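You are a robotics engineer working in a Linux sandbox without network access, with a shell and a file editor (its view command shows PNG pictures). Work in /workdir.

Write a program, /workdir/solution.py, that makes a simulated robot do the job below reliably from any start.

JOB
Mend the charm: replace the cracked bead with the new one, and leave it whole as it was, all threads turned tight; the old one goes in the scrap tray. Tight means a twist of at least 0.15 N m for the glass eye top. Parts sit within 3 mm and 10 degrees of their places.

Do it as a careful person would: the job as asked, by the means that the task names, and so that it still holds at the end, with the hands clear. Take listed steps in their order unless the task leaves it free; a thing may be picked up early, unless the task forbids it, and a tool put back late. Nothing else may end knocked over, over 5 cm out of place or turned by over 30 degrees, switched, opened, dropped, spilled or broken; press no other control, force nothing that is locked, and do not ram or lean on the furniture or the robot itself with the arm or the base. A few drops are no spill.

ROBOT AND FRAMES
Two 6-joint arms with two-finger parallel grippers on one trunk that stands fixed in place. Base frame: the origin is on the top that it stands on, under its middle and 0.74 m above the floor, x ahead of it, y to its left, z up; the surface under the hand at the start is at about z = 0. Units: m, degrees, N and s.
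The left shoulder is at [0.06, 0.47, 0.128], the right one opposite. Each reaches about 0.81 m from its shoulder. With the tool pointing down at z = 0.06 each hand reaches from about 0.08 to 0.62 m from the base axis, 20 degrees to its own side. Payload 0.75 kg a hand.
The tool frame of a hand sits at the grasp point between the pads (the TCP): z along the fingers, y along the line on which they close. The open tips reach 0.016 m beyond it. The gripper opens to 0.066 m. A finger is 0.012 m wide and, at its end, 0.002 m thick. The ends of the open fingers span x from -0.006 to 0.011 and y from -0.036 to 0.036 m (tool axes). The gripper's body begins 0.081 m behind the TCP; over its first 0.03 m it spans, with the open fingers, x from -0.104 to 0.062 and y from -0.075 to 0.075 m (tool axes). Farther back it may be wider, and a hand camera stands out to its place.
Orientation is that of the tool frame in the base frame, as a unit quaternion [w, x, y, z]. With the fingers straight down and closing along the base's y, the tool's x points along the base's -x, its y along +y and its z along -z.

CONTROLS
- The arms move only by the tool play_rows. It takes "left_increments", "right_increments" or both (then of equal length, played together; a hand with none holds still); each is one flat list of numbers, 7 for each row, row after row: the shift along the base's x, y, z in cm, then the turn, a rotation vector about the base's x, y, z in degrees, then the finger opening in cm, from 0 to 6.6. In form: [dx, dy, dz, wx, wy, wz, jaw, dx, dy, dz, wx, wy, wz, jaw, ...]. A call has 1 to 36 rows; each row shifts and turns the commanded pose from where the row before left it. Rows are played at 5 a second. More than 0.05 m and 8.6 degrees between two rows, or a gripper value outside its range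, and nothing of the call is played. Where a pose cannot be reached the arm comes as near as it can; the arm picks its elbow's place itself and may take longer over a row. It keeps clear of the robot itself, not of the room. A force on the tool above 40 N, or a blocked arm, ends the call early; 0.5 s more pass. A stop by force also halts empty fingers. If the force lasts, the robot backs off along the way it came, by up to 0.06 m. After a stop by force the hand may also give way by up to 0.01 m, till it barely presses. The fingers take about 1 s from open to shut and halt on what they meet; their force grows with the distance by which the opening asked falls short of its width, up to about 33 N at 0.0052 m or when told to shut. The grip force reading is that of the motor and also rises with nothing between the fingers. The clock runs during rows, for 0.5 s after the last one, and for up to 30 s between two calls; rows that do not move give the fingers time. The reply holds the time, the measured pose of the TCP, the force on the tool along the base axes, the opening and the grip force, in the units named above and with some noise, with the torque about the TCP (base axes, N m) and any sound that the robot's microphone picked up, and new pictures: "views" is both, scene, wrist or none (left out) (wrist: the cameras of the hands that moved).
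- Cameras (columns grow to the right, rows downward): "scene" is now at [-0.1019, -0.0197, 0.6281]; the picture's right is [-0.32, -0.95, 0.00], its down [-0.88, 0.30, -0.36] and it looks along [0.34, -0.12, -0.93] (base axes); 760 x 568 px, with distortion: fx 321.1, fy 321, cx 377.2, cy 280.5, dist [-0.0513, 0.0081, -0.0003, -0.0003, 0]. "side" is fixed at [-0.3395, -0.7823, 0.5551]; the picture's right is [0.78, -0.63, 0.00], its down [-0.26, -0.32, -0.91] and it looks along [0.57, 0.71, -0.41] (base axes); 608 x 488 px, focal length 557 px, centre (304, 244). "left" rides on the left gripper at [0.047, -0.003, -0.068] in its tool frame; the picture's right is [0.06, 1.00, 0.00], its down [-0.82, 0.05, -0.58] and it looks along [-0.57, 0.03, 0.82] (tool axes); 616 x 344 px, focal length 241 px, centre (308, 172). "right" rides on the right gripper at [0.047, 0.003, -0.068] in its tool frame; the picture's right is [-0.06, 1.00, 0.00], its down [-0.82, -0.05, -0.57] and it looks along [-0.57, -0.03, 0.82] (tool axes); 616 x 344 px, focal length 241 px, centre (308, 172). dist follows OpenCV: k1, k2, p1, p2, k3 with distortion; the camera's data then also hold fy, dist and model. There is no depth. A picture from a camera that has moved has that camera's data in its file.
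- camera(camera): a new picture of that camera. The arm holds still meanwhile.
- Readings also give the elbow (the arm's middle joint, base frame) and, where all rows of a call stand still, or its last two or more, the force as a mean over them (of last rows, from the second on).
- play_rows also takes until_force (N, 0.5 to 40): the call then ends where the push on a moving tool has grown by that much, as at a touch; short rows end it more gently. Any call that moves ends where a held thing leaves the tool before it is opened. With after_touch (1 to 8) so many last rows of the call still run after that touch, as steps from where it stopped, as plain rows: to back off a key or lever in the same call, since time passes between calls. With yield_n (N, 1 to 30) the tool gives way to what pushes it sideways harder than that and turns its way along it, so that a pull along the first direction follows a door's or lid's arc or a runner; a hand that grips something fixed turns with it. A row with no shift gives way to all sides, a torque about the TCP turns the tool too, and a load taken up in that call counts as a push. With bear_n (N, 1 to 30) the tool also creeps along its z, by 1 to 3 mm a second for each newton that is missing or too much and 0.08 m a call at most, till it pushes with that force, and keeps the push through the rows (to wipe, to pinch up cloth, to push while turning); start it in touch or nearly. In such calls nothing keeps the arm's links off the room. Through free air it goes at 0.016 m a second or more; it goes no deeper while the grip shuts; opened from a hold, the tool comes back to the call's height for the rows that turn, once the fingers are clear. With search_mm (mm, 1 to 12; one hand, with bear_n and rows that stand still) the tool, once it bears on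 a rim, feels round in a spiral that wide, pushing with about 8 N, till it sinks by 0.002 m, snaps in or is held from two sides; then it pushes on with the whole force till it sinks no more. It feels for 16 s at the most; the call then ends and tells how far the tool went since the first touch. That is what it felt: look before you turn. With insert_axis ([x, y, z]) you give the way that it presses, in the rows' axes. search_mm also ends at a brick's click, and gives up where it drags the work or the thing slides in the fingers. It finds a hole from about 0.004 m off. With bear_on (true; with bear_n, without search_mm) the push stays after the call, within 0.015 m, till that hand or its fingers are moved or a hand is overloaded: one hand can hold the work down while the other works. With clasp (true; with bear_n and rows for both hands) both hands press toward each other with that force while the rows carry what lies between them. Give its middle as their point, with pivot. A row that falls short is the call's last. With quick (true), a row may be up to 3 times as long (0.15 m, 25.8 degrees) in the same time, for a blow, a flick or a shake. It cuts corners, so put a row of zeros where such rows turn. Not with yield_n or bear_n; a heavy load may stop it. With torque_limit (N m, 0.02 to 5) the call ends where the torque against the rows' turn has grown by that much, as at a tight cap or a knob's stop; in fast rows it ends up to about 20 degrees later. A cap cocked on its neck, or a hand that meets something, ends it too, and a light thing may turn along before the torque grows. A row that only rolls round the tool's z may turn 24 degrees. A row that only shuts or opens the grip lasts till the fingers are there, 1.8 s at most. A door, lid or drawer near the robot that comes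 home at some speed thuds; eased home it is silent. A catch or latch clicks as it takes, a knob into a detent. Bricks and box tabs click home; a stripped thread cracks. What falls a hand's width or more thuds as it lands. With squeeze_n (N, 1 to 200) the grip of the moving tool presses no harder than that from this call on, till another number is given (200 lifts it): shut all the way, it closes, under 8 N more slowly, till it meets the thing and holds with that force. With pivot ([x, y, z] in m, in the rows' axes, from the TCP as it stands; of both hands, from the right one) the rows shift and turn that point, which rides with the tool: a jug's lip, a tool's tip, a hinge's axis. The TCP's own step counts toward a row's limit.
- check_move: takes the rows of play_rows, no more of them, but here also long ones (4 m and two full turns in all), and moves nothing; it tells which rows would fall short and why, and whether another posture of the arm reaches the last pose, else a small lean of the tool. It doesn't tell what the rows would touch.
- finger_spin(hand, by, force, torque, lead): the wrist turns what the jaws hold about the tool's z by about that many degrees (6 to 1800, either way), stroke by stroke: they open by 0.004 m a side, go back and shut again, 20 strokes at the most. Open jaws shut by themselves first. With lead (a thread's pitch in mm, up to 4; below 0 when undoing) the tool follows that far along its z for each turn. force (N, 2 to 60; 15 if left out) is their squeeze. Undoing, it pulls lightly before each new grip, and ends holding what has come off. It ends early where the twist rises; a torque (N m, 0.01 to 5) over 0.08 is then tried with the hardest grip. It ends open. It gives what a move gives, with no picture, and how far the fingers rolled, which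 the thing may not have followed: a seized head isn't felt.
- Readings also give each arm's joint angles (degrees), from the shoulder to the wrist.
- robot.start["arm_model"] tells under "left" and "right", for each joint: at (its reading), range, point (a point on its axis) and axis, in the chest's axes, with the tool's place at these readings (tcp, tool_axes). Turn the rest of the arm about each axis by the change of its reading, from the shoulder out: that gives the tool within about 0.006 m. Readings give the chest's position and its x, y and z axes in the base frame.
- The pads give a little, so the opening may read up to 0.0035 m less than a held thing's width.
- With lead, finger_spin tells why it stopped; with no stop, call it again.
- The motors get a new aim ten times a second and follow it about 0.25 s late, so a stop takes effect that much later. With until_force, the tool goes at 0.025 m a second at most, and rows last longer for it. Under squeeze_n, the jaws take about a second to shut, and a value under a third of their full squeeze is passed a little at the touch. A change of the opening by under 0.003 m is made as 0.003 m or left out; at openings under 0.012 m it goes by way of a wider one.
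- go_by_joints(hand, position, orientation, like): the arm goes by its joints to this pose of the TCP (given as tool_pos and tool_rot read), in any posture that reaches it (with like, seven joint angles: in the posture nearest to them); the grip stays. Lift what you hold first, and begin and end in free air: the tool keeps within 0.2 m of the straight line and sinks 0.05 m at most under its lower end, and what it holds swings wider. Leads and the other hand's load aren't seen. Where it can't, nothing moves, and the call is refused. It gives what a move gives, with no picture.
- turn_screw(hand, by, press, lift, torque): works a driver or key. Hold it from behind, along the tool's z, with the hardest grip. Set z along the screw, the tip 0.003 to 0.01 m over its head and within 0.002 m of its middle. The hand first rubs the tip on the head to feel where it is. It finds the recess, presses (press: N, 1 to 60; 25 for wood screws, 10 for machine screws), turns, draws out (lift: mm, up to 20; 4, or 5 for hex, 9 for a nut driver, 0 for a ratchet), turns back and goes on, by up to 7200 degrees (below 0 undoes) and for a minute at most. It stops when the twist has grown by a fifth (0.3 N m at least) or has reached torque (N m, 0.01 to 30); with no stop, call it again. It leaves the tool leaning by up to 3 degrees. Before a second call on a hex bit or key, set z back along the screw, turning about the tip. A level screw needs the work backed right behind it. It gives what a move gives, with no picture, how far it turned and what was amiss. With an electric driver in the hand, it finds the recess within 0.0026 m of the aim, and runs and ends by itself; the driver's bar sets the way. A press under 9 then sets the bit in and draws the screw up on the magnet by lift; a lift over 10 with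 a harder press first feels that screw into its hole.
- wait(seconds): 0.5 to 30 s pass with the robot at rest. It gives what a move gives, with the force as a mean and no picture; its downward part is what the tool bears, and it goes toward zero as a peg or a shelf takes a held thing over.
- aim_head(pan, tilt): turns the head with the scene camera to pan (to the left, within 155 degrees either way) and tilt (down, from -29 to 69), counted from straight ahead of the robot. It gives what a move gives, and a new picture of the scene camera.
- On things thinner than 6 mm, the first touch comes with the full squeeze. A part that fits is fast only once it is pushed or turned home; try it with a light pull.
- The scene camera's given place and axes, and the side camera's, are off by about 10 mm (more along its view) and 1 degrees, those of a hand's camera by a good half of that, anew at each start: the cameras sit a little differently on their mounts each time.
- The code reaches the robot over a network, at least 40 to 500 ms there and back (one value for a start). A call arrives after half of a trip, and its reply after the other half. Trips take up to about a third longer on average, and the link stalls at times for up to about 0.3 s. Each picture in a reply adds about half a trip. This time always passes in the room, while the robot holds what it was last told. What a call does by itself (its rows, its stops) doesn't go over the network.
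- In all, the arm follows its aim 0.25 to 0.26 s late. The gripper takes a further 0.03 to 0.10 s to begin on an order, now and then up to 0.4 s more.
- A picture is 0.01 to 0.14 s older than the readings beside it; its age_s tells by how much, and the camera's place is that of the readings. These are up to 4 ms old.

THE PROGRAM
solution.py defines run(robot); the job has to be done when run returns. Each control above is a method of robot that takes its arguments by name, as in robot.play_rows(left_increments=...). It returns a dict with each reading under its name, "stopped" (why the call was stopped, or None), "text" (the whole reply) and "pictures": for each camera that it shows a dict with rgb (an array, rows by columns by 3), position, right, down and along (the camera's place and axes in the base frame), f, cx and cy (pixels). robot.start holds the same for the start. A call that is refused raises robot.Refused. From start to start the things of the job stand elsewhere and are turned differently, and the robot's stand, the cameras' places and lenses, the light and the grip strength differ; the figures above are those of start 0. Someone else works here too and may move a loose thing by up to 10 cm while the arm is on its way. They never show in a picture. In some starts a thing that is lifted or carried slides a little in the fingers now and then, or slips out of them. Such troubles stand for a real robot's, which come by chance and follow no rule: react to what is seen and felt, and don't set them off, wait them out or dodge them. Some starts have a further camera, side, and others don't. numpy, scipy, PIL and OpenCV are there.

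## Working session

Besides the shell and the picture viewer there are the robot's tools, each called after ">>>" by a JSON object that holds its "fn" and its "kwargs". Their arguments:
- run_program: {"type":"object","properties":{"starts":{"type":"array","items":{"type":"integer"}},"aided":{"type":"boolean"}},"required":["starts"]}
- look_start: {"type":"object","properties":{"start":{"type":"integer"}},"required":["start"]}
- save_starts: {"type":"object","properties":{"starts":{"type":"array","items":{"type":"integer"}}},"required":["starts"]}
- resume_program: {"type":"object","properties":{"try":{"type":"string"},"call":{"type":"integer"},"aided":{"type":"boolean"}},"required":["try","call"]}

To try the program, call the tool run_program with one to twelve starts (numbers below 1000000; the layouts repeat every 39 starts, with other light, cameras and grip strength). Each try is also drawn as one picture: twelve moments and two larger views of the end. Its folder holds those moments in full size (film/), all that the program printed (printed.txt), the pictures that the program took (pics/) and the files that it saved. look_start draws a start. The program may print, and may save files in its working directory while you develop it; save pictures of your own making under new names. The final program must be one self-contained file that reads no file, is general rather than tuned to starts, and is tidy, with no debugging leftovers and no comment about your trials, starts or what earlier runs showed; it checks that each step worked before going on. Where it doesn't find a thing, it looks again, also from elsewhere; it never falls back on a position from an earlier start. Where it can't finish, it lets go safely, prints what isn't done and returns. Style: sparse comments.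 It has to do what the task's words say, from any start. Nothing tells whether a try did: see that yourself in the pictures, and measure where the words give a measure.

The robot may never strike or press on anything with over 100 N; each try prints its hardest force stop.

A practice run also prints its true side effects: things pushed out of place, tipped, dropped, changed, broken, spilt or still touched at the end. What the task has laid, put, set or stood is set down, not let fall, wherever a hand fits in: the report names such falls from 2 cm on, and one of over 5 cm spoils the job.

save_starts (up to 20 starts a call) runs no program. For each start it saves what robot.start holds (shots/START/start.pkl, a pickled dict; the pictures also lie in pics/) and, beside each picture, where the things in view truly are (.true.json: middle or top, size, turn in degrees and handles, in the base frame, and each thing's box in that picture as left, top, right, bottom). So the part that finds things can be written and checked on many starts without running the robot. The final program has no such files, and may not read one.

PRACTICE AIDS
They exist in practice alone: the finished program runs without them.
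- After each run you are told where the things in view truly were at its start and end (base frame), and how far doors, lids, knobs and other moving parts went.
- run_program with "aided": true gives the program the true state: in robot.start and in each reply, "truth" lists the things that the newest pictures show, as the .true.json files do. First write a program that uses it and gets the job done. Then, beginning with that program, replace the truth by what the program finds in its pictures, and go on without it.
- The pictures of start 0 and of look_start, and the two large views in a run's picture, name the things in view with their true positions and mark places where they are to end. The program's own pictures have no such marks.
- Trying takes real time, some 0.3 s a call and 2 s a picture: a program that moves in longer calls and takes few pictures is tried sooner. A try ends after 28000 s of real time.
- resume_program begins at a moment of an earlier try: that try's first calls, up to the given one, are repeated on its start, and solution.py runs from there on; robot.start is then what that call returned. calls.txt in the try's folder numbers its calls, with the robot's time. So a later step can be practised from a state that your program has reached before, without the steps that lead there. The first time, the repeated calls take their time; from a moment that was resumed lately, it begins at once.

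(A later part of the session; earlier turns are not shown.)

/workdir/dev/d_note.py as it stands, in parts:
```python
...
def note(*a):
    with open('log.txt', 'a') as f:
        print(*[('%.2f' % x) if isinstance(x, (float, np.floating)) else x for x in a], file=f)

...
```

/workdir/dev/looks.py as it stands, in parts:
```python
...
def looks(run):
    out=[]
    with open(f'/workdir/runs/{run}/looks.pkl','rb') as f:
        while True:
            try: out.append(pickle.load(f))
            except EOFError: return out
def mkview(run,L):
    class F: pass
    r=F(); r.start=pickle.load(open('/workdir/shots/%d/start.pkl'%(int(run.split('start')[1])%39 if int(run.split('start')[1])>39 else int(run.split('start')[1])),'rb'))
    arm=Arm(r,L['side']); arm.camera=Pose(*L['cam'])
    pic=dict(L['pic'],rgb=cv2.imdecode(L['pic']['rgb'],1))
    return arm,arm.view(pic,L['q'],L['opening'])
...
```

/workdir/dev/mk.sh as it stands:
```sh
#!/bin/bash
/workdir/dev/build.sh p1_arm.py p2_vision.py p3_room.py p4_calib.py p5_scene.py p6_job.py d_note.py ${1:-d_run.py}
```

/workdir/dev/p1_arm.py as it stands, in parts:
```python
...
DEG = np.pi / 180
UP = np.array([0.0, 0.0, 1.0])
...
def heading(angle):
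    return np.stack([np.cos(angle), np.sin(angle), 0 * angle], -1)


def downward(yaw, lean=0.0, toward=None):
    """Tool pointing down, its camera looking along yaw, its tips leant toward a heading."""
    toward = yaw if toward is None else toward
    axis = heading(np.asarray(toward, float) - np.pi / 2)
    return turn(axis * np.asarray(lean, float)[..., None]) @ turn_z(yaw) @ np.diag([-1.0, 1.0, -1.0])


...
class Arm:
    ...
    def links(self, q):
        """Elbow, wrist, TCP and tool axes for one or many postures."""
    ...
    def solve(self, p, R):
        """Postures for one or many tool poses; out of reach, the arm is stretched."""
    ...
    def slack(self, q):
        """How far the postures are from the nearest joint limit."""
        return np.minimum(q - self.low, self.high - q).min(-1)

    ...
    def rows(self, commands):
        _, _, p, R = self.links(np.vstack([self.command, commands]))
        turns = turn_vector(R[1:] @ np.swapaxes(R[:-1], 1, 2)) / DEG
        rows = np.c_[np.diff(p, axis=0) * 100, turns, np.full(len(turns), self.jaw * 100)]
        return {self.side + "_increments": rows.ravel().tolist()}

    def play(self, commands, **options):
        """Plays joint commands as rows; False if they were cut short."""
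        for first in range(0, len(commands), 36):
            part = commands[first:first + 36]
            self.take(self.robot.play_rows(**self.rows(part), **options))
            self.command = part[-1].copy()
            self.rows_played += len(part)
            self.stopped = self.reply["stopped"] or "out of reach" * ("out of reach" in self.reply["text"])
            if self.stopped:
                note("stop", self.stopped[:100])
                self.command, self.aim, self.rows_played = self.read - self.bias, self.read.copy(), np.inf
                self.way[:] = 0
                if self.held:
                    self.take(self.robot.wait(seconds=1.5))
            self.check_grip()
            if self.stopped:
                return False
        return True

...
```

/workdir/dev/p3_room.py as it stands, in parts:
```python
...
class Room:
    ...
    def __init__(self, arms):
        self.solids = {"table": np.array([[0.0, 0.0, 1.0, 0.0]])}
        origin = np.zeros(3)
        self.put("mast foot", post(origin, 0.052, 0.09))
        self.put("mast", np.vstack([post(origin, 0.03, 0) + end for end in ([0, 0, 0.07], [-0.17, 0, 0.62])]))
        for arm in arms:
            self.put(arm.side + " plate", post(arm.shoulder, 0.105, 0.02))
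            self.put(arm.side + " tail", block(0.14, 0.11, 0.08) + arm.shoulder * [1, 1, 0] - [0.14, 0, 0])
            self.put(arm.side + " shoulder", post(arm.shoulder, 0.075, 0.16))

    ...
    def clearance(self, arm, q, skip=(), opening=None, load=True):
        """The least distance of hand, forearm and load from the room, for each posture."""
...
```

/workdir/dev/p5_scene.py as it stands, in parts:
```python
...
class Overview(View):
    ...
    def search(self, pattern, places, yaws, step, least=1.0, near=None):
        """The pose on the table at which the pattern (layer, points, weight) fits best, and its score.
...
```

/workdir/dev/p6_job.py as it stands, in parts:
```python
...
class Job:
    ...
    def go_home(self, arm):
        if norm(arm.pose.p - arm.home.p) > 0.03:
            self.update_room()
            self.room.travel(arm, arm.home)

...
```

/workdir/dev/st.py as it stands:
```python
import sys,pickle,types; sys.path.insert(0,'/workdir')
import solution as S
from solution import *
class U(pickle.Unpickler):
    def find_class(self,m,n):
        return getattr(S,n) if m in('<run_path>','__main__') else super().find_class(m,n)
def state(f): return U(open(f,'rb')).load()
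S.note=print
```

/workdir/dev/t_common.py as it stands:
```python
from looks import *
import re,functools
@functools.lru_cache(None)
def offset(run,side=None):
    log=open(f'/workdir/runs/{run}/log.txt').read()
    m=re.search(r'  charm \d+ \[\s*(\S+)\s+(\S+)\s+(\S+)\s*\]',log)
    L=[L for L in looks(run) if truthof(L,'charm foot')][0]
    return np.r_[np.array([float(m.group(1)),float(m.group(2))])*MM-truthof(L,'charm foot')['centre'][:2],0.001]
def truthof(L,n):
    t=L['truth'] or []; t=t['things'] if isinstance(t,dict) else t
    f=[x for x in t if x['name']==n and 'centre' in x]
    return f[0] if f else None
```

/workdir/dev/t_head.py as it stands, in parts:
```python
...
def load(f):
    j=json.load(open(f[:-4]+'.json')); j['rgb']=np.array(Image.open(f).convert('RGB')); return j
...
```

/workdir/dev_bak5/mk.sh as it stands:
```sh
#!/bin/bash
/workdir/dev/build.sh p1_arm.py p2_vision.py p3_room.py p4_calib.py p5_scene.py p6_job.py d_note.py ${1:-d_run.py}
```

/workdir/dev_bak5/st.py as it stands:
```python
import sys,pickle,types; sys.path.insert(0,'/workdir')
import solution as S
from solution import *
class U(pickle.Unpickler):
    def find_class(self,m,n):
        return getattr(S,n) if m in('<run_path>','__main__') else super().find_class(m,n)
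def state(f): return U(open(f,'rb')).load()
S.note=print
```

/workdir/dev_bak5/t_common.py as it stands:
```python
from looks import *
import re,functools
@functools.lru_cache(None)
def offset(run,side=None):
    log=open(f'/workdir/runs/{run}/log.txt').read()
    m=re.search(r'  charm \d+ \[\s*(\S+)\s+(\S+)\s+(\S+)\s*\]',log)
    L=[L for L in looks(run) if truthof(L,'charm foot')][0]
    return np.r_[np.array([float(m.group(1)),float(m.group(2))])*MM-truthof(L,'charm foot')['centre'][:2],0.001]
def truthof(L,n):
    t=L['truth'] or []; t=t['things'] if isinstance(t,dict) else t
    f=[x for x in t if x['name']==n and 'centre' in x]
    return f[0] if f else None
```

>>> {"fn": "resume_program", "kwargs": {"try": "023_start47", "call": 383, "aided": true}}

```text
start 47: the program ran to its end; ended at 611 s after 49 calls; force stops 0; side effects: none; picture: runs/028_start47/film.png
truly, at the start (base frame, m): charm foot middle [0.26, -0.168, 0.074], turned -102.0 degrees; amethyst bead middle [0.26, -0.168, 0.044], turned -102.0 degrees; brass spacer middle [0.26, -0.168, 0.065], turned -102.0 degrees; new bead middle [0.248, -0.314, 0.015], turned -76.0 degrees; white spacer middle [0.26, -0.168, 0.106], turned -102.0 degrees; carnelian bead middle [0.26, -0.168, 0.125], turned -102.0 degrees; glass eye top middle [0.26, -0.168, 0.167], turned -102.0 degrees; cracked bead middle [0.26, -0.168, 0.085], turned -102.0 degrees; scrap tray top [0.209, -0.022, 0.004], turned 16.0 degrees; sealed bead pot middle [0.46, 0.4, 0.039], turned -90.0 degrees; leaflet middle [0.435, -0.142, 0.133], turned -88.0 degrees; sealed bead pot middle [0.47, -0.5, 0.039], turned -90.0 degrees; bead peg board middle [0.008, -0.214, 0.011], turned -62.0 degrees;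 sealed bead pot middle [0.45, -0.59, 0.039], turned -90.0 degrees; scrap tray middle [0.209, -0.022, 0.013], turned 16.0 degrees
truly, at the end (base frame, m): charm foot middle [0.259, -0.169, 0.074], turned -101.0 degrees; amethyst bead middle [0.259, -0.169, 0.044], turned -101.0 degrees; brass spacer middle [0.259, -0.169, 0.065], turned -101.0 degrees; new bead middle [0.259, -0.169, 0.086], turned -47.0 degrees; white spacer middle [0.259, -0.169, 0.106], turned -107.0 degrees; carnelian bead middle [0.259, -0.169, 0.125], turned -103.0 degrees; glass eye top middle [0.173, -0.229, 0.008], turned -13.0 degrees; cracked bead middle [0.214, -0.021, 0.019], turned -91.0 degrees; scrap tray top [0.209, -0.022, 0.004], turned 16.0 degrees; bead peg board middle [0.008, -0.214, 0.011], turned -62.0 degrees; leaflet middle [0.435, -0.142, 0.133], turned -88.0 degrees; scrap tray middle [0.209, -0.022, 0.013], turned 16.0 degrees; sealed bead pot middle [0.46, 0.4, 0.039], turned -90.0 degrees; sealed bead pot middle [0.47, -0.5, 0.039], turned -90.0 degrees; sealed bead pot middle [0.45, -0.59, 0.039], turned -90.0 degrees
Trouble: the glass eye top has slipped out of the fingers.
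Trouble: the glass eye top has moved.
Trouble: something is in the way at the glass eye top.
END checked False troubles 2 clock 610.9 calls 432
```

```bash
cd /workdir/dev; cat ../runs/028_start47/log.txt; python3 looks.py 3 028_start47:384-440
```

```text
DROP at [ 270. -390.  100.]
TROUBLE the glass eye top has slipped out of the fingers at call 388 
== call 390 clock 547.50 [('crac', 'tray'), ('glas', 'table')]
   spot glass eye top [ 235.7 -414.    14. ] -1.73
find glass eye top [array([ 235.7, -414. ,   14. ])]
== call 392 clock 551.30 [('crac', 'tray'), ('glas', 'table')]
   spot glass eye top [ 229.5 -426.2   37. ] -1.61
   spot glass eye top [ 235.4 -426.1   14. ] -1.03
  see glass eye top 10 1.17 [ 239.3 -426.1   10.9] [-0.7 -0.7 -0.1] 93.17 ([0.244, -0.429, 0.008], -44.0, 94)
grasp glass eye top right 6.55 2.70
   spot glass eye top [ 259.8 -465.7   37. ] -0.92
   spot glass eye top [ 273.  -468.5   14. ] -1.74
  see glass eye top 1 0 ([0.284, -0.472, 0.008], -64.0, 94)
TROUBLE the glass eye top has moved at call 396 
== call 397 clock 560.20 [('crac', 'tray'), ('glas', 'table')]
   spot glass eye top [ 263.7 -461.8   37. ] -1.83
   spot glass eye top [ 275.2 -465.3   14. ] -1.34
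  see glass eye top 1 0 ([0.284, -0.472, 0.008], -64.0, 94)
   spot glass eye top [ 266.2 -464.    37. ] -1.58
   spot glass eye top [ 274.  -466.6   14. ] -1.31
  see glass eye top 13 1.16 [ 278.3 -467.8   10.2] [-0.9 -0.5 -0.1] 93.01 ([0.284, -0.472, 0.008], -64.0, 94)
grasp glass eye top right 5.86 10.02
  see glass eye top 3 1.21 [ 281.  -467.8   11.1] [-0.9 -0.5 -0. ] 92.41 ([0.284, -0.472, 0.008], -64.0, 94)
  see glass eye top 3 1.24 [ 282.5 -467.4    9.4] [-0.9 -0.4 -0. ] 92.74 ([0.284, -0.472, 0.008], -64.0, 94)
grip glass eye top 42.80 [3.3 0.3 0.4]
  held glass eye top [ 2.9  0.  13.5] [56.7 -0.8] 0.85 42.80
== call 410 clock 579.10 [('crac', 'tray'), ('glas', 'hand')]
park glass eye top right [ 164.8 -224.6   21.4] 10.80 6.04
  held glass eye top [ 2.9 -0.  13.4] [56.8 -0.9] 0.91 42.80
set down glass eye top False 0.11 [-0.5 -1.5  5.3]
  see glass eye top 3 1.24 [ 164.7 -221.9    9.2] [-0.2 -1.  -0. ] 92.64 ([0.173, -0.229, 0.008], -13.0, 94)
== call 423 clock 595.70 [('crac', 'tray'), ('glas', 'table')]
  see glass eye top 3 1.33 [ 164.6 -222.3    8.2] [-0.2 -1.  -0.1] 94.40 ([0.173, -0.229, 0.008], -13.0, 94)
grasp glass eye top right 5.01 49.03
   spot glass eye top [ 177.2 -239.1   37. ] -0.33
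   spot glass eye top [ 177.4 -227.6   14. ] -1.31
  see glass eye top 2 0.99 [ 169.9 -223.1    9.6] [-0.2 -1.  -0.1] 93.64 ([0.173, -0.229, 0.008], -13.0, 94)
stop out of reach
TROUBLE something is in the way at the glass eye top at call 430 
11
```

View /tmp/m.png

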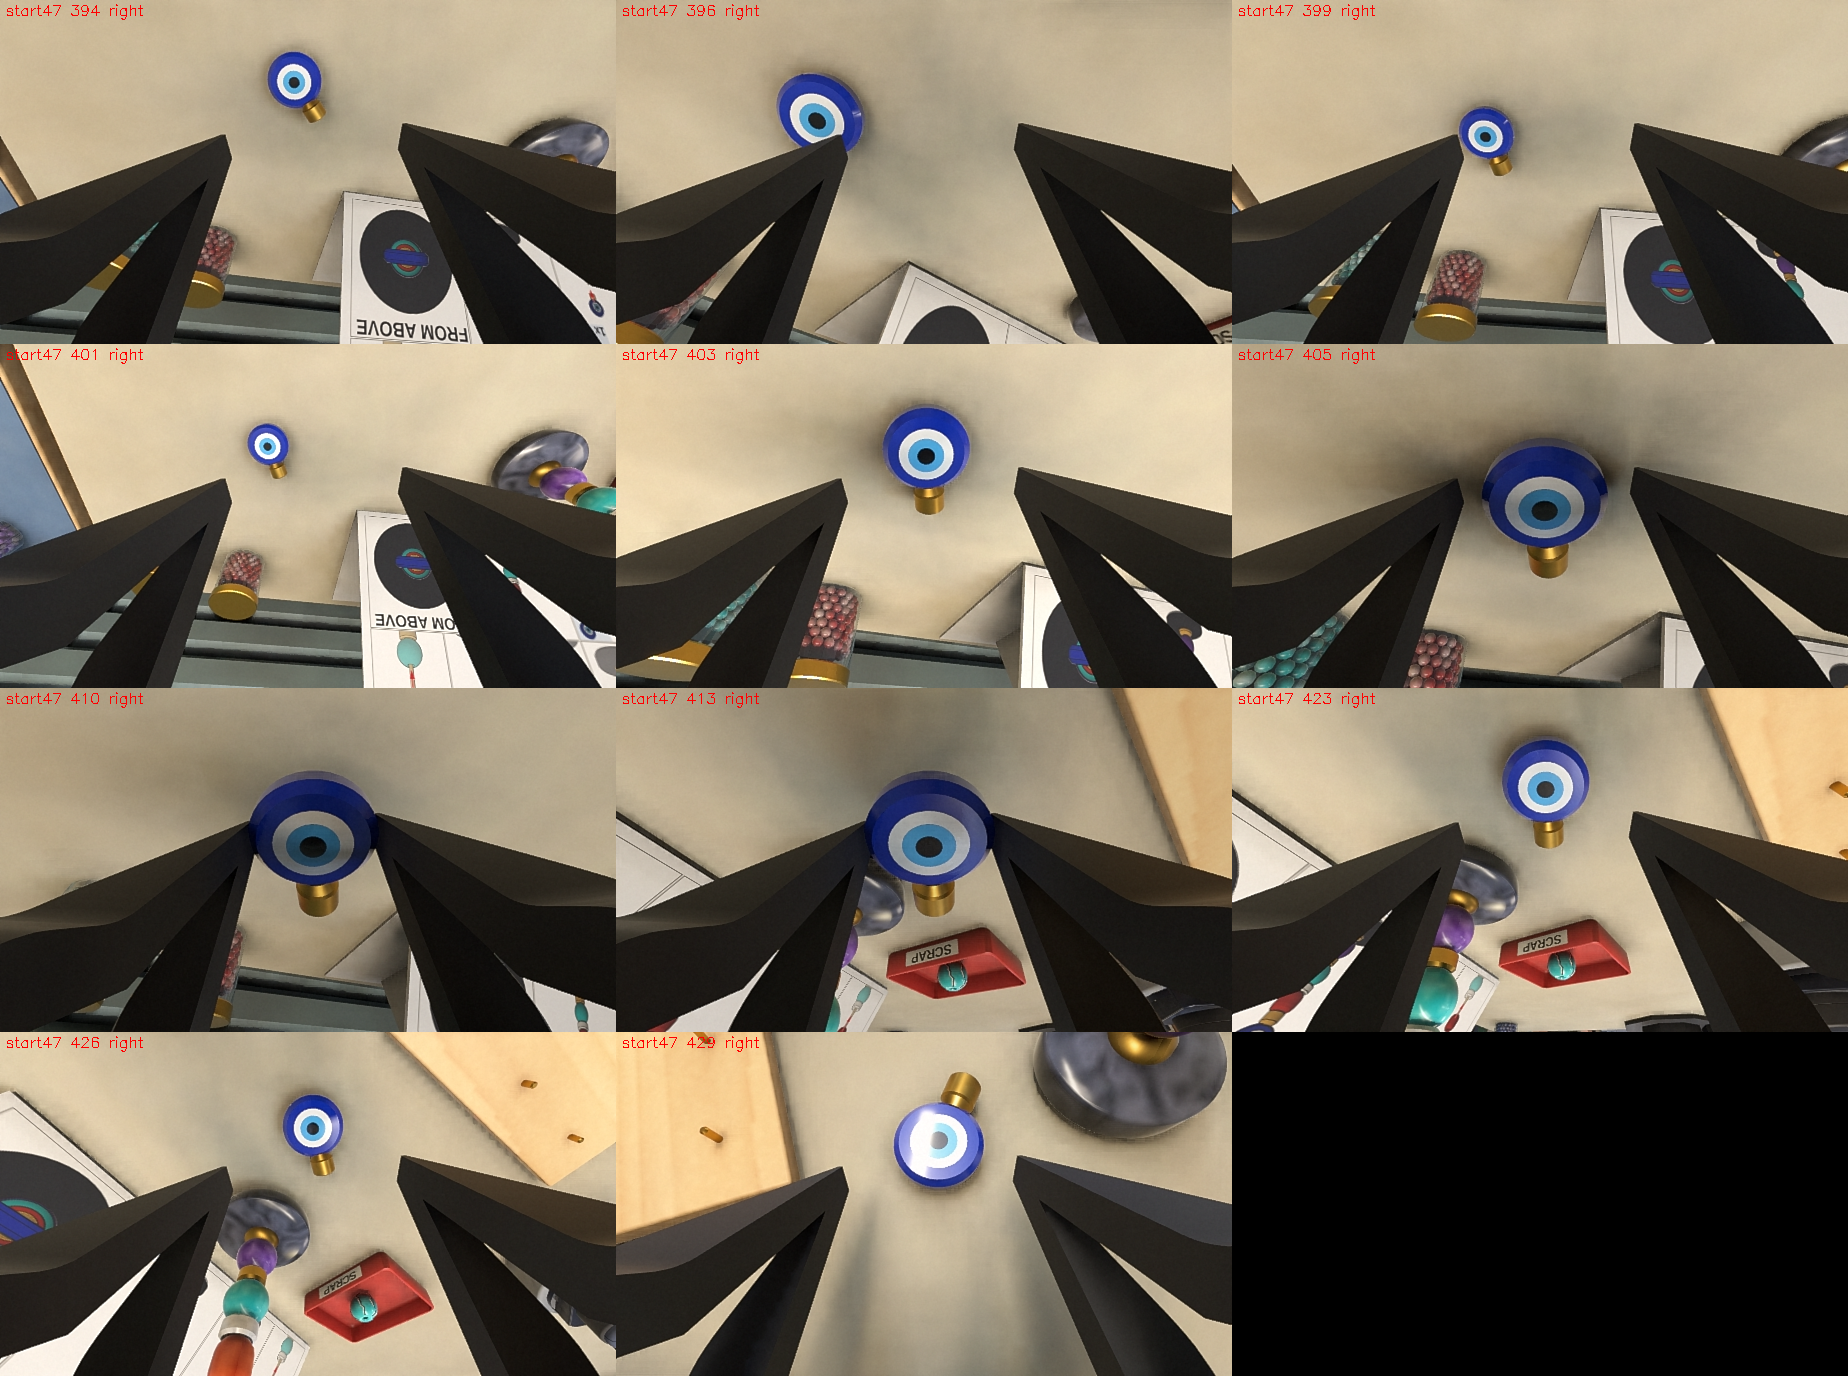

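```bash
cd /workdir/runs/028_start47; ls; tail -12 calls.txt | cut -c1-600; cd /workdir/dev; python3 - <<'E'
from t_common import *
from st import state
np.set_printoptions(precision=2,suppress=True,linewidth=200)
for L in looks('028_start47')[-3:]:
    arm,v=mkview('028_start47',L); print(L['n'],L['q']/DEG, v.tool.p, v.tool.axis, arm.links(L['q'])[:2])
E
```

```text
calls.txt
film
film.png
log.txt
looks.pkl
pics
printed.txt
solution.py
state_390.pkl
state_392.pkl
state_397.pkl
state_410.pkl
state_423.pkl
421 592.3 s play_rows
422 594.9 s play_rows
423 595.7 s play_rows
424 596.6 s play_rows
425 597.9 s play_rows
426 598.7 s play_rows
427 599.9 s play_rows
428 605.5 s play_rows
429 606.3 s play_rows
430 607.5 s play_rows
431 610.1 s play_rows
432 610.9 s go_by_joints
423 [ 66.35 -16.84 139.91   1.15  45.25 -12.51] [ 0.16 -0.23  0.07] [ 0.07  0.19 -0.98] (array([ 0.05, -0.5 ,  0.43]), array([ 0.15, -0.27,  0.27]))
426 [ 67.23 -14.88 125.48  -0.21  69.95   0.15] [ 0.16 -0.23  0.13] [-0.   -0.01 -1.  ] (array([ 0.05, -0.49,  0.43]), array([ 0.16, -0.23,  0.33]))
429 [ 22.19 -11.17 159.39  71.88  51.07  38.87] [ 0.17 -0.26  0.05] [-0.16  0.73 -0.66] (array([ 0.06, -0.47,  0.43]), array([ 0.21, -0.41,  0.18]))
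```

```bash
cd /workdir/dev; sed -i 's|        note("stop", self.stopped\[:100\])|        note("stop", self.stopped[:100], self.reply["text"][:500], self.read / DEG)|' p1_arm.py; grep -n 'note("stop"' p1_arm.py; echo '{"troubles": 0, "steps": 1, "state": "/workdir/runs/028_start47/state_423.pkl"}' > conf.json; ./mk.sh
```

```text
196:                note("stop", self.stopped[:100], self.reply["text"][:500], self.read / DEG)
```

>>> {"fn": "resume_program", "kwargs": {"try": "028_start47", "call": 423, "aided": true}}

```text
start 47: the program ran to its end; ended at 609 s after 7 calls; force stops 0; side effects: none; picture: runs/029_start47/film.png
truly, at the start (base frame, m): charm foot middle [0.26, -0.168, 0.074], turned -102.0 degrees; amethyst bead middle [0.26, -0.168, 0.044], turned -102.0 degrees; brass spacer middle [0.26, -0.168, 0.065], turned -102.0 degrees; new bead middle [0.248, -0.314, 0.015], turned -76.0 degrees; white spacer middle [0.26, -0.168, 0.106], turned -102.0 degrees; carnelian bead middle [0.26, -0.168, 0.125], turned -102.0 degrees; glass eye top middle [0.26, -0.168, 0.167], turned -102.0 degrees; cracked bead middle [0.26, -0.168, 0.085], turned -102.0 degrees; scrap tray top [0.209, -0.022, 0.004], turned 16.0 degrees; sealed bead pot middle [0.46, 0.4, 0.039], turned -90.0 degrees; leaflet middle [0.435, -0.142, 0.133], turned -88.0 degrees; sealed bead pot middle [0.47, -0.5, 0.039], turned -90.0 degrees; bead peg board middle [0.008, -0.214, 0.011], turned -62.0 degrees; sealed bead pot middle [0.45, -0.59, 0.039], turned -90.0 degrees; scrap tray middle [0.209, -0.022, 0.013], turned 16.0 degrees
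truly, at the end (base frame, m): charm foot middle [0.259, -0.169, 0.074], turned -101.0 degrees; amethyst bead middle [0.259, -0.169, 0.044], turned -101.0 degrees; brass spacer middle [0.259, -0.169, 0.065], turned -101.0 degrees; new bead middle [0.259, -0.169, 0.086], turned -47.0 degrees; white spacer middle [0.259, -0.169, 0.106], turned -107.0 degrees; carnelian bead middle [0.259, -0.169, 0.125], turned -103.0 degrees; glass eye top middle [0.173, -0.229, 0.008], turned -13.0 degrees; cracked bead middle [0.214, -0.021, 0.019], turned -91.0 degrees; scrap tray top [0.209, -0.022, 0.004], turned 16.0 degrees; bead peg board middle [0.008, -0.214, 0.011], turned -62.0 degrees; leaflet middle [0.435, -0.142, 0.133], turned -88.0 degrees; scrap tray middle [0.209, -0.022, 0.013], turned 16.0 degrees; sealed bead pot middle [0.46, 0.4, 0.039], turned -90.0 degrees; sealed bead pot middle [0.47, -0.5, 0.039], turned -90.0 degrees; sealed bead pot middle [0.45, -0.59, 0.039], turned -90.0 degrees
Trouble: the arm was stopped on its way.
END checked False troubles 1 clock 608.9 calls 430
```

```bash
cd /workdir/dev; cat ../runs/029_start47/log.txt
```

```text
== call 423 clock 0 [('crac', 'tray'), ('glas', 'table')]
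  see glass eye top 3 1.31 [ 164.7 -222.2    8.1] [-0.2 -1.  -0.1] 94.67 ([0.173, -0.229, 0.008], -13.0, 94)
grasp glass eye top right 5.03 49.04
stop out of reach clock: 605.5
left_tool_pos: [0.2844, 0.48, 0.3301]
left_tool_rot: [0.008, -0.016, 0.999, 0.031]
left_contact_force: [1.7, 0.5, 0.9]
left_ft_torque: [0.0, -0.08, -0.05]
left_opening: 0.066
left_finger_force: 0.2
left_joint angles: [0.6, -22.7, 0.0, 92.9, -3.8, 109.0, 1.2]
left_elbow: [-0.001, 0.4708, 0.4279]
right_tool_pos: [0.1593, -0.2759, 0.0388]
right_tool_rot: [-0.295, 0.523, 0.762, 0.241]
right_contact_force: [0.9, -0.4, 1.4]
right_ft_torque: [0.05, 0.05, 0.07]
right_opening: 0.0607
right_f [ 23.  -13.2 160.7  66.   50.   39.4]
TROUBLE the arm was stopped on its way at call 428 
```

```bash
cd /workdir/dev; cat > x_probe.py <<'E'
import re
arm=job.arms[1]
rng=np.random.default_rng(0)
job.go_home(arm)
n=0
while n<160:
    d=rng.uniform(0.12,0.4); b=rng.uniform(-20,150)*DEG
    p=arm.shoulder*[1,1,0]+d*heading(np.array(b))+rng.uniform(0.01,0.08)*UP
    R=downward(np.array(rng.uniform(0,360)*DEG),rng.uniform(0,50)*DEG,rng.uniform(0,360)*DEG)
    q=arm.solve(p,R)
    if arm.slack(q)<3*DEG or q[2]<140*DEG: continue
    if job.room.clearance(arm,q,[k for k in job.room.solids if 'plate' not in k and 'shoulder' not in k and 'tail' not in k and 'mast' not in k])[0]<0: continue
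    n+=1
    path=np.linspace(arm.command,q,12)[1:]
    r=robot.check_move(**arm.rows(path))
    note('P',q/DEG,'%.3f'%job.room.clearance(arm,q,[k for k in job.room.solids if 'plate' not in k and 'shoulder' not in k and 'tail' not in k and 'mast' not in k])[0],r['text'][:260].replace('\n',' | '))
E
echo '{"troubles": 0, "steps": 0, "state": "/workdir/runs/028_start47/state_423.pkl", "exec": "/workdir/dev/x_probe.py"}' > conf.json
```

```text
(no output)
```

>>> {"fn": "resume_program", "kwargs": {"try": "028_start47", "call": 423, "aided": true}}

```text
start 47: the program ran to its end; ended at 616 s after 161 calls; force stops 0; side effects: none; picture: runs/030_start47/film.png
truly, at the start (base frame, m): charm foot middle [0.26, -0.168, 0.074], turned -102.0 degrees; amethyst bead middle [0.26, -0.168, 0.044], turned -102.0 degrees; brass spacer middle [0.26, -0.168, 0.065], turned -102.0 degrees; new bead middle [0.248, -0.314, 0.015], turned -76.0 degrees; white spacer middle [0.26, -0.168, 0.106], turned -102.0 degrees; carnelian bead middle [0.26, -0.168, 0.125], turned -102.0 degrees; glass eye top middle [0.26, -0.168, 0.167], turned -102.0 degrees; cracked bead middle [0.26, -0.168, 0.085], turned -102.0 degrees; scrap tray top [0.209, -0.022, 0.004], turned 16.0 degrees; sealed bead pot middle [0.46, 0.4, 0.039], turned -90.0 degrees; leaflet middle [0.435, -0.142, 0.133], turned -88.0 degrees; sealed bead pot middle [0.47, -0.5, 0.039], turned -90.0 degrees; bead peg board middle [0.008, -0.214, 0.011], turned -62.0 degrees; sealed bead pot middle [0.45, -0.59, 0.039], turned -90.0 degrees; scrap tray middle [0.209, -0.022, 0.013], turned 16.0 degrees
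truly, at the end (base frame, m): charm foot middle [0.259, -0.169, 0.074], turned -101.0 degrees; amethyst bead middle [0.259, -0.169, 0.044], turned -101.0 degrees; brass spacer middle [0.259, -0.169, 0.065], turned -101.0 degrees; new bead middle [0.259, -0.169, 0.086], turned -47.0 degrees; white spacer middle [0.259, -0.169, 0.106], turned -107.0 degrees; carnelian bead middle [0.259, -0.169, 0.125], turned -103.0 degrees; glass eye top middle [0.173, -0.229, 0.008], turned -13.0 degrees; cracked bead middle [0.214, -0.021, 0.019], turned -91.0 degrees; scrap tray top [0.209, -0.022, 0.004], turned 16.0 degrees; sealed bead pot middle [0.47, -0.5, 0.039], turned -90.0 degrees; sealed bead pot middle [0.46, 0.4, 0.039], turned -90.0 degrees; sealed bead pot middle [0.45, -0.59, 0.039], turned -90.0 degrees; leaflet middle [0.435, -0.142, 0.133], turned -88.0 degrees
END checked False troubles 0 clock 599.2 calls 584
```

```bash
cd /workdir/dev; grep -c . ../runs/030_start47/log.txt; cut -c1-330 ../runs/030_start47/log.txt | awk '{print}' | grep -v -i "all rows\|every row\|can be reached" | head -40; head -3 ../runs/030_start47/log.txt
```

```text
160
P [100.7 -16.2 151.9  38.4  70.  -94.5] 0.003 right hand would fall short: row 11 (row 11: the arm would meet the robot's body; short by 0.003 m and 1.0 degrees; no clear posture reaches the last pose from here; it does with the tool turned by [-18.0, -14.0, 20.0] degrees about the base axes)
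P [ 86.3 -17.6 150.8  -1.5  55.4 -51.4] 0.003 right hand would fall short: row 11 (row 11: the arm would meet the robot's body; short by 0.013 m and 4.0 degrees; no clear posture reaches the last pose from here; it does with the tool turned by [-15.0, -1.0, 0.0] degrees about the base axes)
P [112.2 -22.6 157.5  40.9  28.7 120.8] 0.021 right hand would fall short: row 11 (row 11: the arm would meet the robot's body; short by 0.026 m and 4.0 degrees; no clear posture reaches the last pose from here; it does with the tool turned by [0.0, -15.0, -4.0] degrees about the base axes)
P [ 96.6   6.3 146.5  28.   71.7  42.6] 0.001 right hand would fall short: row 11 (row 11: the arm would meet the robot's body; short by 0.046 m and 7.0 degrees; no clear posture reaches the last pose from here)
P [ 111.7  -17.1  151.1   -3.1   59.6 -131.5] 0.007 right hand would fall short: row 11 (row 11: the arm would meet the robot's body; short by 0.031 m and 17.0 degrees; no clear posture reaches the last pose from here; it does with the tool turned by [-13.0, -27.0, 4.0] degrees about the base axes)
P [148.9 -10.4 146.3   0.5  34.1 -80.2] 0.009 right hand would fall short: row 11 (row 11: the arm would meet the robot's body; short by 0.016 m and 5.0 degrees; no clear posture reaches the last pose from here; it does with the tool turned by [-10.0, -11.0, 1.0] degrees about the base axes)
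P [ 23.1  -0.9 142.8  11.9  68.7 107.6] 0.012 right hand would fall short: row 11 (row 11: the arm would meet the robot's body; short by 0.01 m and 3.0 degrees; no clear posture reaches the last pose from here; it does with the tool turned by [0.0, 15.0, 0.0] degrees about the base axes)
P [  69.5    3.3  143.   -12.4   74.6 -137. ] 0.012 right hand would fall short: row 11 (row 11: the arm would meet the robot's body; short by 0.01 m and 6.0 degrees; no clear posture reaches the last pose from here; it does with the tool turned by [-25.0, -12.0, 12.0] degrees about the base axes)
P [ 83.    2.4 146.3  33.4  74.   -8.1] 0.006 right hand would fall short: row 11 (row 11: the arm would meet the robot's body; short by 0.01 m and 1.0 degrees; no clear posture reaches the last pose from here; it does with the tool turned by [-2.0, -11.0, 10.0] degrees about the base axes)
P [128.1 -25.1 156.6 -24.   44.6 -46.9] 0.005 right hand would fall short: row 11 (row 11: the arm would meet the robot's body; short by 0.01 m and 4.0 degrees; no clear posture reaches the last pose from here; it does with the tool turned by [-8.0, -12.0, -5.0] degrees about the base axes)
P [ 52.4  -0.7 150.2  31.2  69.8  88.1] 0.017 right hand would fall short: row 11 (row 11: the arm would meet the robot's body; short by 0.025 m and 6.0 degrees; no clear posture reaches the last pose from here; it does with the tool turned by [-6.0, 13.0, 4.0] degrees about the base axes)
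P [139.1 -15.9 145.4 -12.3  77.3 -89.6] 0.001 right hand would fall short: row 10, 11 (row 10: the arm would meet the robot's body; short by 0.011 m and 6.0 degrees; no clear posture reaches the last pose from here)
P [113.3 -15.8 150.8   2.   51.3 -53.9] 0.015 right hand would fall short: row 11 (row 11: the arm would meet the robot's body; short by 0.008 m and 3.0 degrees; no clear posture reaches the last pose from here; it does with the tool turned by [-4.0, -14.0, 2.0] degrees about the base axes)
P [ 86.7 -11.5 150.   27.1  58.   81.1] 0.019 right hand would fall short: row 11 (row 11: the arm would meet the robot's body; short by 0.008 m and 1.0 degrees; no clear posture reaches the last pose from here; it does with the tool turned by [-14.0, 4.0, 5.0] degrees about the base axes)
P [ 43.8 -17.3 162.9  66.6  47.   55.2] 0.009 right hand would fall short: row 11 (row 11: the arm would meet the robot's body; short by 0.015 m and 4.0 degrees; no clear posture reaches the last pose from here; it does with the tool turned by [-4.0, 10.0, 10.0] degrees about the base axes)
P [101.4 -26.5 152.    0.3  55.  111.7] 0.004 right hand would fall short: row 11 (row 11: the arm would meet the robot's body; short by 0.015 m and 0.0 degrees; no clear posture reaches the last pose from here; it does with the tool turned by [-15.0, 3.0, 0.0] degrees about the base axes)
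P [ 79.7  -1.9 142.4 -18.3  79.  134.8] 0.015 right hand would fall short: row 11 (row 11: the arm would meet the robot's body; short by 0.023 m and 6.0 degrees; no clear posture reaches the last pose from here)
P [155.6 -18.3 151.2 -37.3  21.7 -26.7] 0.013 right hand would fall short: row 11 (row 11: the arm would meet the robot's body; short by 0.003 m and 1.0 degrees; no clear posture reaches the last pose from here; it does with the tool turned by [-4.0, -14.0, -5.0] degrees about the base axes)
P [ 46.5 -10.5 149.7  25.5  69.5  12.8] 0.005 right hand would fall short: row 11 (row 11: the arm would meet the robot's body; short by 0.032 m and 3.0 degrees; no clear posture reaches the last pose from here; it does with the tool turned by [-23.0, -9.0, 17.0] degrees about the base axes)
P [ 51.5   6.7 141.3 -62.7  46.7  96.4] 0.079 every row is in reach
P [140.  -26.4 151.4 -22.7  30.5  28.3] 0.042 every row is in reach
P [  2.6 -21.7 151.3   5.   39.4  72.3] 0.035 every row is in reach
```

```bash
cd /workdir/dev; python3 - <<'E'
from t_common import *
from st import state
np.set_printoptions(precision=1,suppress=True,linewidth=200)
job=state('/workdir/runs/028_start47/state_423.pkl'); arm=job.arms[1]
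rows=[]
for l in open('/workdir/runs/030_start47/log.txt'):
    m=re.match(r'P \[(.*?)\] (\S+) (.*)',l)
    q=np.array(m.group(1).split(),float)*DEG
    s=re.search(r'short by (\S+) m',l)
    rows.append((q,float(s.group(1)) if s else 0,'fall short' in l))
rows.append((np.array([22.19,-11.17,159.39,71.88,51.07,38.87])*DEG,0.001,True))
def g(name,q):
    return job.room.clearance(arm,q,[k for k in job.room.solids if k!=name])[0] if name!='right shoulder' else None
job.room.solids['far']=np.array([[0,0,1.,5]])
out=[]
for q,s,f in rows:
    c=[job.room.clearance(arm,q,[k for k in job.room.solids if k not in (n,'far')])[0] for n in ('right plate','right shoulder','right tail','mast foot')]
    out.append((min(c),c,q,s,f))
out.sort(key=lambda o:o[0])
for m,c,q,s,f in out[:50]: print(np.array(c)*1000,q/DEG,s,'FAIL' if f else '')
print([ (round(o[0],3)) for o in out[50:] if o[4]])
E
```

```text
[ 19.8   0.3  30.1 160.5] [ 90.4 -25.8 157.6 -16.1  41.9 -17.7] 0 
[ 30.8   0.7  79.3 268.1] [  47.1  -27.   152.8   -7.8   56.7 -137.5] 0 
[ 41.6   1.   20.3 215.4] [139.1 -15.9 145.4 -12.3  77.3 -89.6] 0.011 FAIL
[  1.3   7.    7.  140.7] [ 96.6   6.3 146.5  28.   71.7  42.6] 0.046 FAIL
[ 37.7   2.1  49.6 166.8] [  97.1  -31.   151.8   -9.7   54.1 -116. ] 0 
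[  7.3   3.2  43.  156.4] [ 86.3 -17.6 150.8  -1.5  55.4 -51.4] 0.013 FAIL
[ 47.1   3.4   4.5 182.1] [100.7 -16.2 151.9  38.4  70.  -94.5] 0.003 FAIL
[ 20.2   3.6  27.6 158. ] [101.4 -26.5 152.    0.3  55.  111.7] 0.015 FAIL
[  6.2   5.   74.1 218.5] [ 46.5 -10.5 149.7  25.5  69.5  12.8] 0.032 FAIL
[ 19.4   5.1  14.8 173.6] [128.1 -25.1 156.6 -24.   44.6 -46.9] 0.01 FAIL
[  5.7  10.5 149.  346.9] [ 21.5  -4.9 149.5 -16.9  66.3  39. ] 0 
[  6.   26.9  48.2 149.4] [ 83.    2.4 146.3  33.4  74.   -8.1] 0.01 FAIL
[ 34.9   6.5  96.3 262.2] [ 47.2 -32.  153.6  -0.6  52.9 141. ] 0 
[  6.8  10.6  35.5 178.3] [ 111.7  -17.1  151.1   -3.1   59.6 -131.5] 0.031 FAIL
[ 48.1   7.3  95.4 247.1] [ 37.5 -28.4 152.8  21.1  55.7 -54.4] 0 
[ 26.3   7.7  31.1 160.4] [101.5 -24.4 149.1   5.3  60.5 -55.9] 0 
[ 36.8   8.4  20.4 196.3] [124.5 -27.  153.    4.9  53.4   7.8] 0 
[ 44.6   8.5  49.8 161.2] [ 105.7  -25.6  150.1    1.9   51.7 -156.7] 0 
[ 60.   67.2   8.8 251.2] [148.9 -10.4 146.3   0.5  34.1 -80.2] 0.016 FAIL
[ 37.4  37.3   8.8 189.2] [141.3  -6.4 143.3 -10.1  59.5  57.9] 0 
[ 15.7   9.3  62.9 203. ] [ 43.8 -17.3 162.9  66.6  47.   55.2] 0.015 FAIL
[ 39.9  10.3 155.3 359.6] [  6.  -28.  147.9  -9.4  67.9  29.8] 0 
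[ 11.6  29.3  60.5 183.3] [  69.5    3.3  143.   -12.4   74.6 -137. ] 0.01 FAIL
[ 12.   27.  142.  310.5] [ 23.1  -0.9 142.8  11.9  68.7 107.6] 0.01 FAIL
[ 13.2  12.5 149.6 365.9] [  4.  -21.4 156.5 -21.6  37.9 151.7] 0 
[ 72.9  63.5  12.9 252.5] [155.6 -18.3 151.2 -37.3  21.7 -26.7] 0.003 FAIL
[ 46.5  13.4  83.4 213.4] [ 64.6 -19.4 147.5 -11.1  56.2 163.9] 0 
[ 50.   13.7  95.6 254.2] [ 54.5 -24.7 157.6 -19.8  40.3  25.8] 0 
[ 13.8  28.1  38.7 140.1] [108.9 -10.3 149.1   2.8  50.6 -96.1] 0 
[ 23.2  14.5 124.  257.7] [ 49.1 -14.2 148.8 -12.8  60.2  57.8] 0 
[ 15.2  16.5  25.3 163.2] [113.3 -15.8 150.8   2.   51.3 -53.9] 0.008 FAIL
[ 25.   15.3  78.5 159.1] [ 79.7  -1.9 142.4 -18.3  79.  134.8] 0.023 FAIL
[ 27.6  25.4  15.6 190.1] [132.2 -25.8 156.  -19.9  31.1 116.8] 0 
[ 29.6  33.4  15.7 222.8] [ 141.   -14.3  150.2   -1.2   43.5 -135. ] 0 
[ 51.6  16.   33.9 163.6] [ 84.5 -26.9 155.7  28.9  44.1 100.7] 0 
[ 16.5  23.2  73.  209.4] [ 40.4   2.2 146.5  27.9  69.3 -85. ] 0 
[ 24.   16.8  42.  210.5] [ 52.4  -0.7 150.2  31.2  69.8  88.1] 0.025 FAIL
[ 20.7  17.1 161.5 391.2] [-16.6 -14.3 146.1  18.3  73.1 -34.5] 0 
[ 17.3  22.1  81.5 195.4] [ 65.7 -12.1 144.3  -0.5  66.2 -92.3] 0 
[ 22.7  17.5 112.6 263.9] [ 40.9 -17.6 154.3   6.2  44.4 135.1] 0 
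[ 17.6  29.   49.4 144.6] [ 85.3 -10.7 150.8  21.5  48.3  61.5] 0 
[ 45.4  18.   24.8 160. ] [ 78.8 -23.8 158.8  57.1  42.2 148.9] 0 
[ 18.1  24.6  91.1 204.2] [  45.6   -6.4  147.4   23.8   60.  -101.8] 0 
[ 44.3  18.6  60.4 176.6] [ 91.7 -27.6 157.5 -39.   39.  -77.2] 0 
[ 19.3  41.7  18.6 173.5] [130.5  -6.5 145.3  11.5  50.1  55.9] 0 
[ 31.4  52.5  18.9 188.6] [139.9 -10.6 145.7 -22.7  50.4 -57. ] 0 
[ 24.9  19.4  38.6 142.6] [ 86.7 -11.5 150.   27.1  58.   81.1] 0.008 FAIL
[ 47.8  20.1  48.4 145.3] [ 110.3   -4.1  146.6  -45.6   63.9 -142. ] 0 
[ 81.1  39.1  20.9 213.7] [ 143.5  -13.8  141.2   -4.6   55.9 -166.9] 0 
[ 37.7  21.4 127.7 307.4] [  29.6  -22.8  155.    -7.1   35.5 -135.1] 0 
[np.float64(0.021), np.float64(0.023)]
```

```bash
cd /workdir/runs; grep -l "^stop" */log.txt | head -30; grep -h "^stop" 01[5-9]*/log.txt 02[0-3]*/log.txt | cut -c1-80 | sort | uniq -c; cd ../dev; python3 - <<'E'
import json,glob,numpy as np
out=[]
for s in range(39):
    f=glob.glob(f'/workdir/shots/{s}/pics/*.true.json')
    T={}
    for x in f:
        t=json.load(open(x)); t=t['things'] if isinstance(t,dict) else t
        for y in t:
            if 'centre' in y: T[y['name']]=np.array(y['centre'])
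    d=lambda n: (min(np.hypot(T[n][0]-0.06,abs(T[n][1])-0.47),9),np.hypot(*T[n][:2])) if n in T else (9,9)
    out.append((s,*d('new bead'),*d('charm foot'),*d('scrap tray')))
out=np.array(out); np.set_printoptions(precision=3,suppress=True)
print(np.sort(out[:,1:],0)[:6])
E
```

```text
017_start0/log.txt
017_start1/log.txt
017_start5/log.txt
017_start8/log.txt
018_start0/log.txt
018_start34/log.txt
018_start35/log.txt
018_start5/log.txt
018_start6/log.txt
018_start8/log.txt
020_start6/log.txt
022_start10/log.txt
022_start15/log.txt
022_start2/log.txt
022_start20/log.txt
022_start21/log.txt
022_start22/log.txt
022_start24/log.txt
022_start25/log.txt
022_start29/log.txt
022_start31/log.txt
022_start32/log.txt
023_start39/log.txt
023_start40/log.txt
023_start42/log.txt
023_start43/log.txt
023_start44/log.txt
023_start45/log.txt
023_start47/log.txt
023_start56/log.txt
      1 stop clock: 1017.8
      1 stop clock: 1428.6
      1 stop clock: 384.8
      1 stop clock: 428.4
      1 stop clock: 442.2
      1 stop clock: 460.2
      1 stop clock: 460.9
      1 stop clock: 472.5
      1 stop clock: 481.8
      1 stop clock: 513.3
      1 stop clock: 6.5
      1 stop clock: 617.0
      1 stop clock: 765.0
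      1 stop clock: 823.5
      1 stop clock: 899.8
      1 stop clock: 912.5
      1 stop clock: 916.7
      1 stop out of reach
      4 stop stopped in row 11 (right hand): the held thing left the tool; the commanded
      1 stop stopped in row 12 (left hand): the held thing left the tool; the commanded 
      1 stop stopped in row 17 (right hand): the torque grew by the amount asked; the co
      1 stop stopped in row 22 (right hand): the torque grew by the amount asked; the co
      1 stop stopped in row 23 (right hand): the torque grew by the amount asked; the co
      1 stop stopped in row 24 (left hand): the torque grew by the amount asked; the com
      1 stop stopped in row 26 (left hand): the torque grew by the amount asked; the com
      2 stop stopped in row 27 (right hand): the torque grew by the amount asked; the co
      3 stop stopped in row 29 (left hand): the torque grew by the amount asked; the com
      2 stop stopped in row 29 (right hand): the torque grew by the amount asked; the co
      4 stop stopped in row 3 (left hand): the torque grew by the amount asked; the comm
      3 stop stopped in row 3 (right hand): the torque grew by the amount asked; the com
      1 stop stopped in row 30 (left hand): the torque grew by the amount asked; the com
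      1 stop stopped in row 31 (left hand): the torque grew by the amount asked; the com
      1 stop stopped in row 4 (left hand): the held thing left the tool; the commanded p
      1 stop stopped in row 6 (right hand): the held thing left the tool; the commanded 
      1 stop stopped in row 6 (right hand): the torque grew by the amount asked; the com
[[0.144 0.103 0.284 0.117 0.216 0.149]
 [0.154 0.118 0.305 0.128 0.233 0.151]
 [0.164 0.124 0.327 0.129 0.283 0.16 ]
 [0.184 0.125 0.349 0.132 0.288 0.164]
 [0.184 0.128 0.362 0.137 0.289 0.17 ]
 [0.201 0.131 0.403 0.139 0.291 0.171]]
```

```bash
cd /workdir/runs; grep -h "TROUBLE" 01[7-9]*/log.txt 02[0-3]*/log.txt | sed 's/ at call.*//' | sort | uniq -c | sort -rn | head -30; ls -d 01[7-9]* 02[0-3]* | wc -l; grep -H "slipped" 01[7-9]*/log.txt 02[0-3]*/log.txt | cut -c1-120
```

```text
     25 TROUBLE the tray is not where it was
     20 TROUBLE the white spacer can't be gripped where it is
     14 TROUBLE the new bead is not where it was
     11 TROUBLE the white spacer has moved
     11 TROUBLE the hand's camera does not find the charm
      9 TROUBLE there is no free way
      8 TROUBLE the glass eye top does not go on the rod
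      8 TROUBLE the carnelian bead has moved
      4 TROUBLE the new bead has slipped out of the fingers
      4 TROUBLE something is in the way at the white spacer
      3 TROUBLE the cracked bead has slipped out of the fingers
      2 TROUBLE the white spacer is not where it was
      2 TROUBLE the new bead has moved
      2 TROUBLE the carnelian bead has slipped out of the fingers
      2 TROUBLE the carnelian bead does not go on the rod
      1 TROUBLE the white spacer has slipped out of the fingers
      1 TROUBLE the glass eye top has slipped out of the fingers
      1 TROUBLE the cracked bead has moved
      1 TROUBLE the carnelian bead has turned in the fingers
43
017_start1/log.txt:TROUBLE the new bead has slipped out of the fingers at call 246
017_start5/log.txt:TROUBLE the cracked bead has slipped out of the fingers at call 260
017_start5/log.txt:TROUBLE the cracked bead has slipped out of the fingers at call 277
018_start34/log.txt:TROUBLE the new bead has slipped out of the fingers at call 251
022_start10/log.txt:TROUBLE the glass eye top has slipped out of the fingers at call 149
022_start22/log.txt:TROUBLE the new bead has slipped out of the fingers at call 246
022_start31/log.txt:TROUBLE the carnelian bead has slipped out of the fingers at call 338
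023_start40/log.txt:TROUBLE the cracked bead has slipped out of the fingers at call 223 
023_start40/log.txt:TROUBLE the new bead has slipped out of the fingers at call 272 
023_start45/log.txt:TROUBLE the carnelian bead has slipped out of the fingers at call 346 
023_start74/log.txt:TROUBLE the white spacer has slipped out of the fingers at call 189 
```

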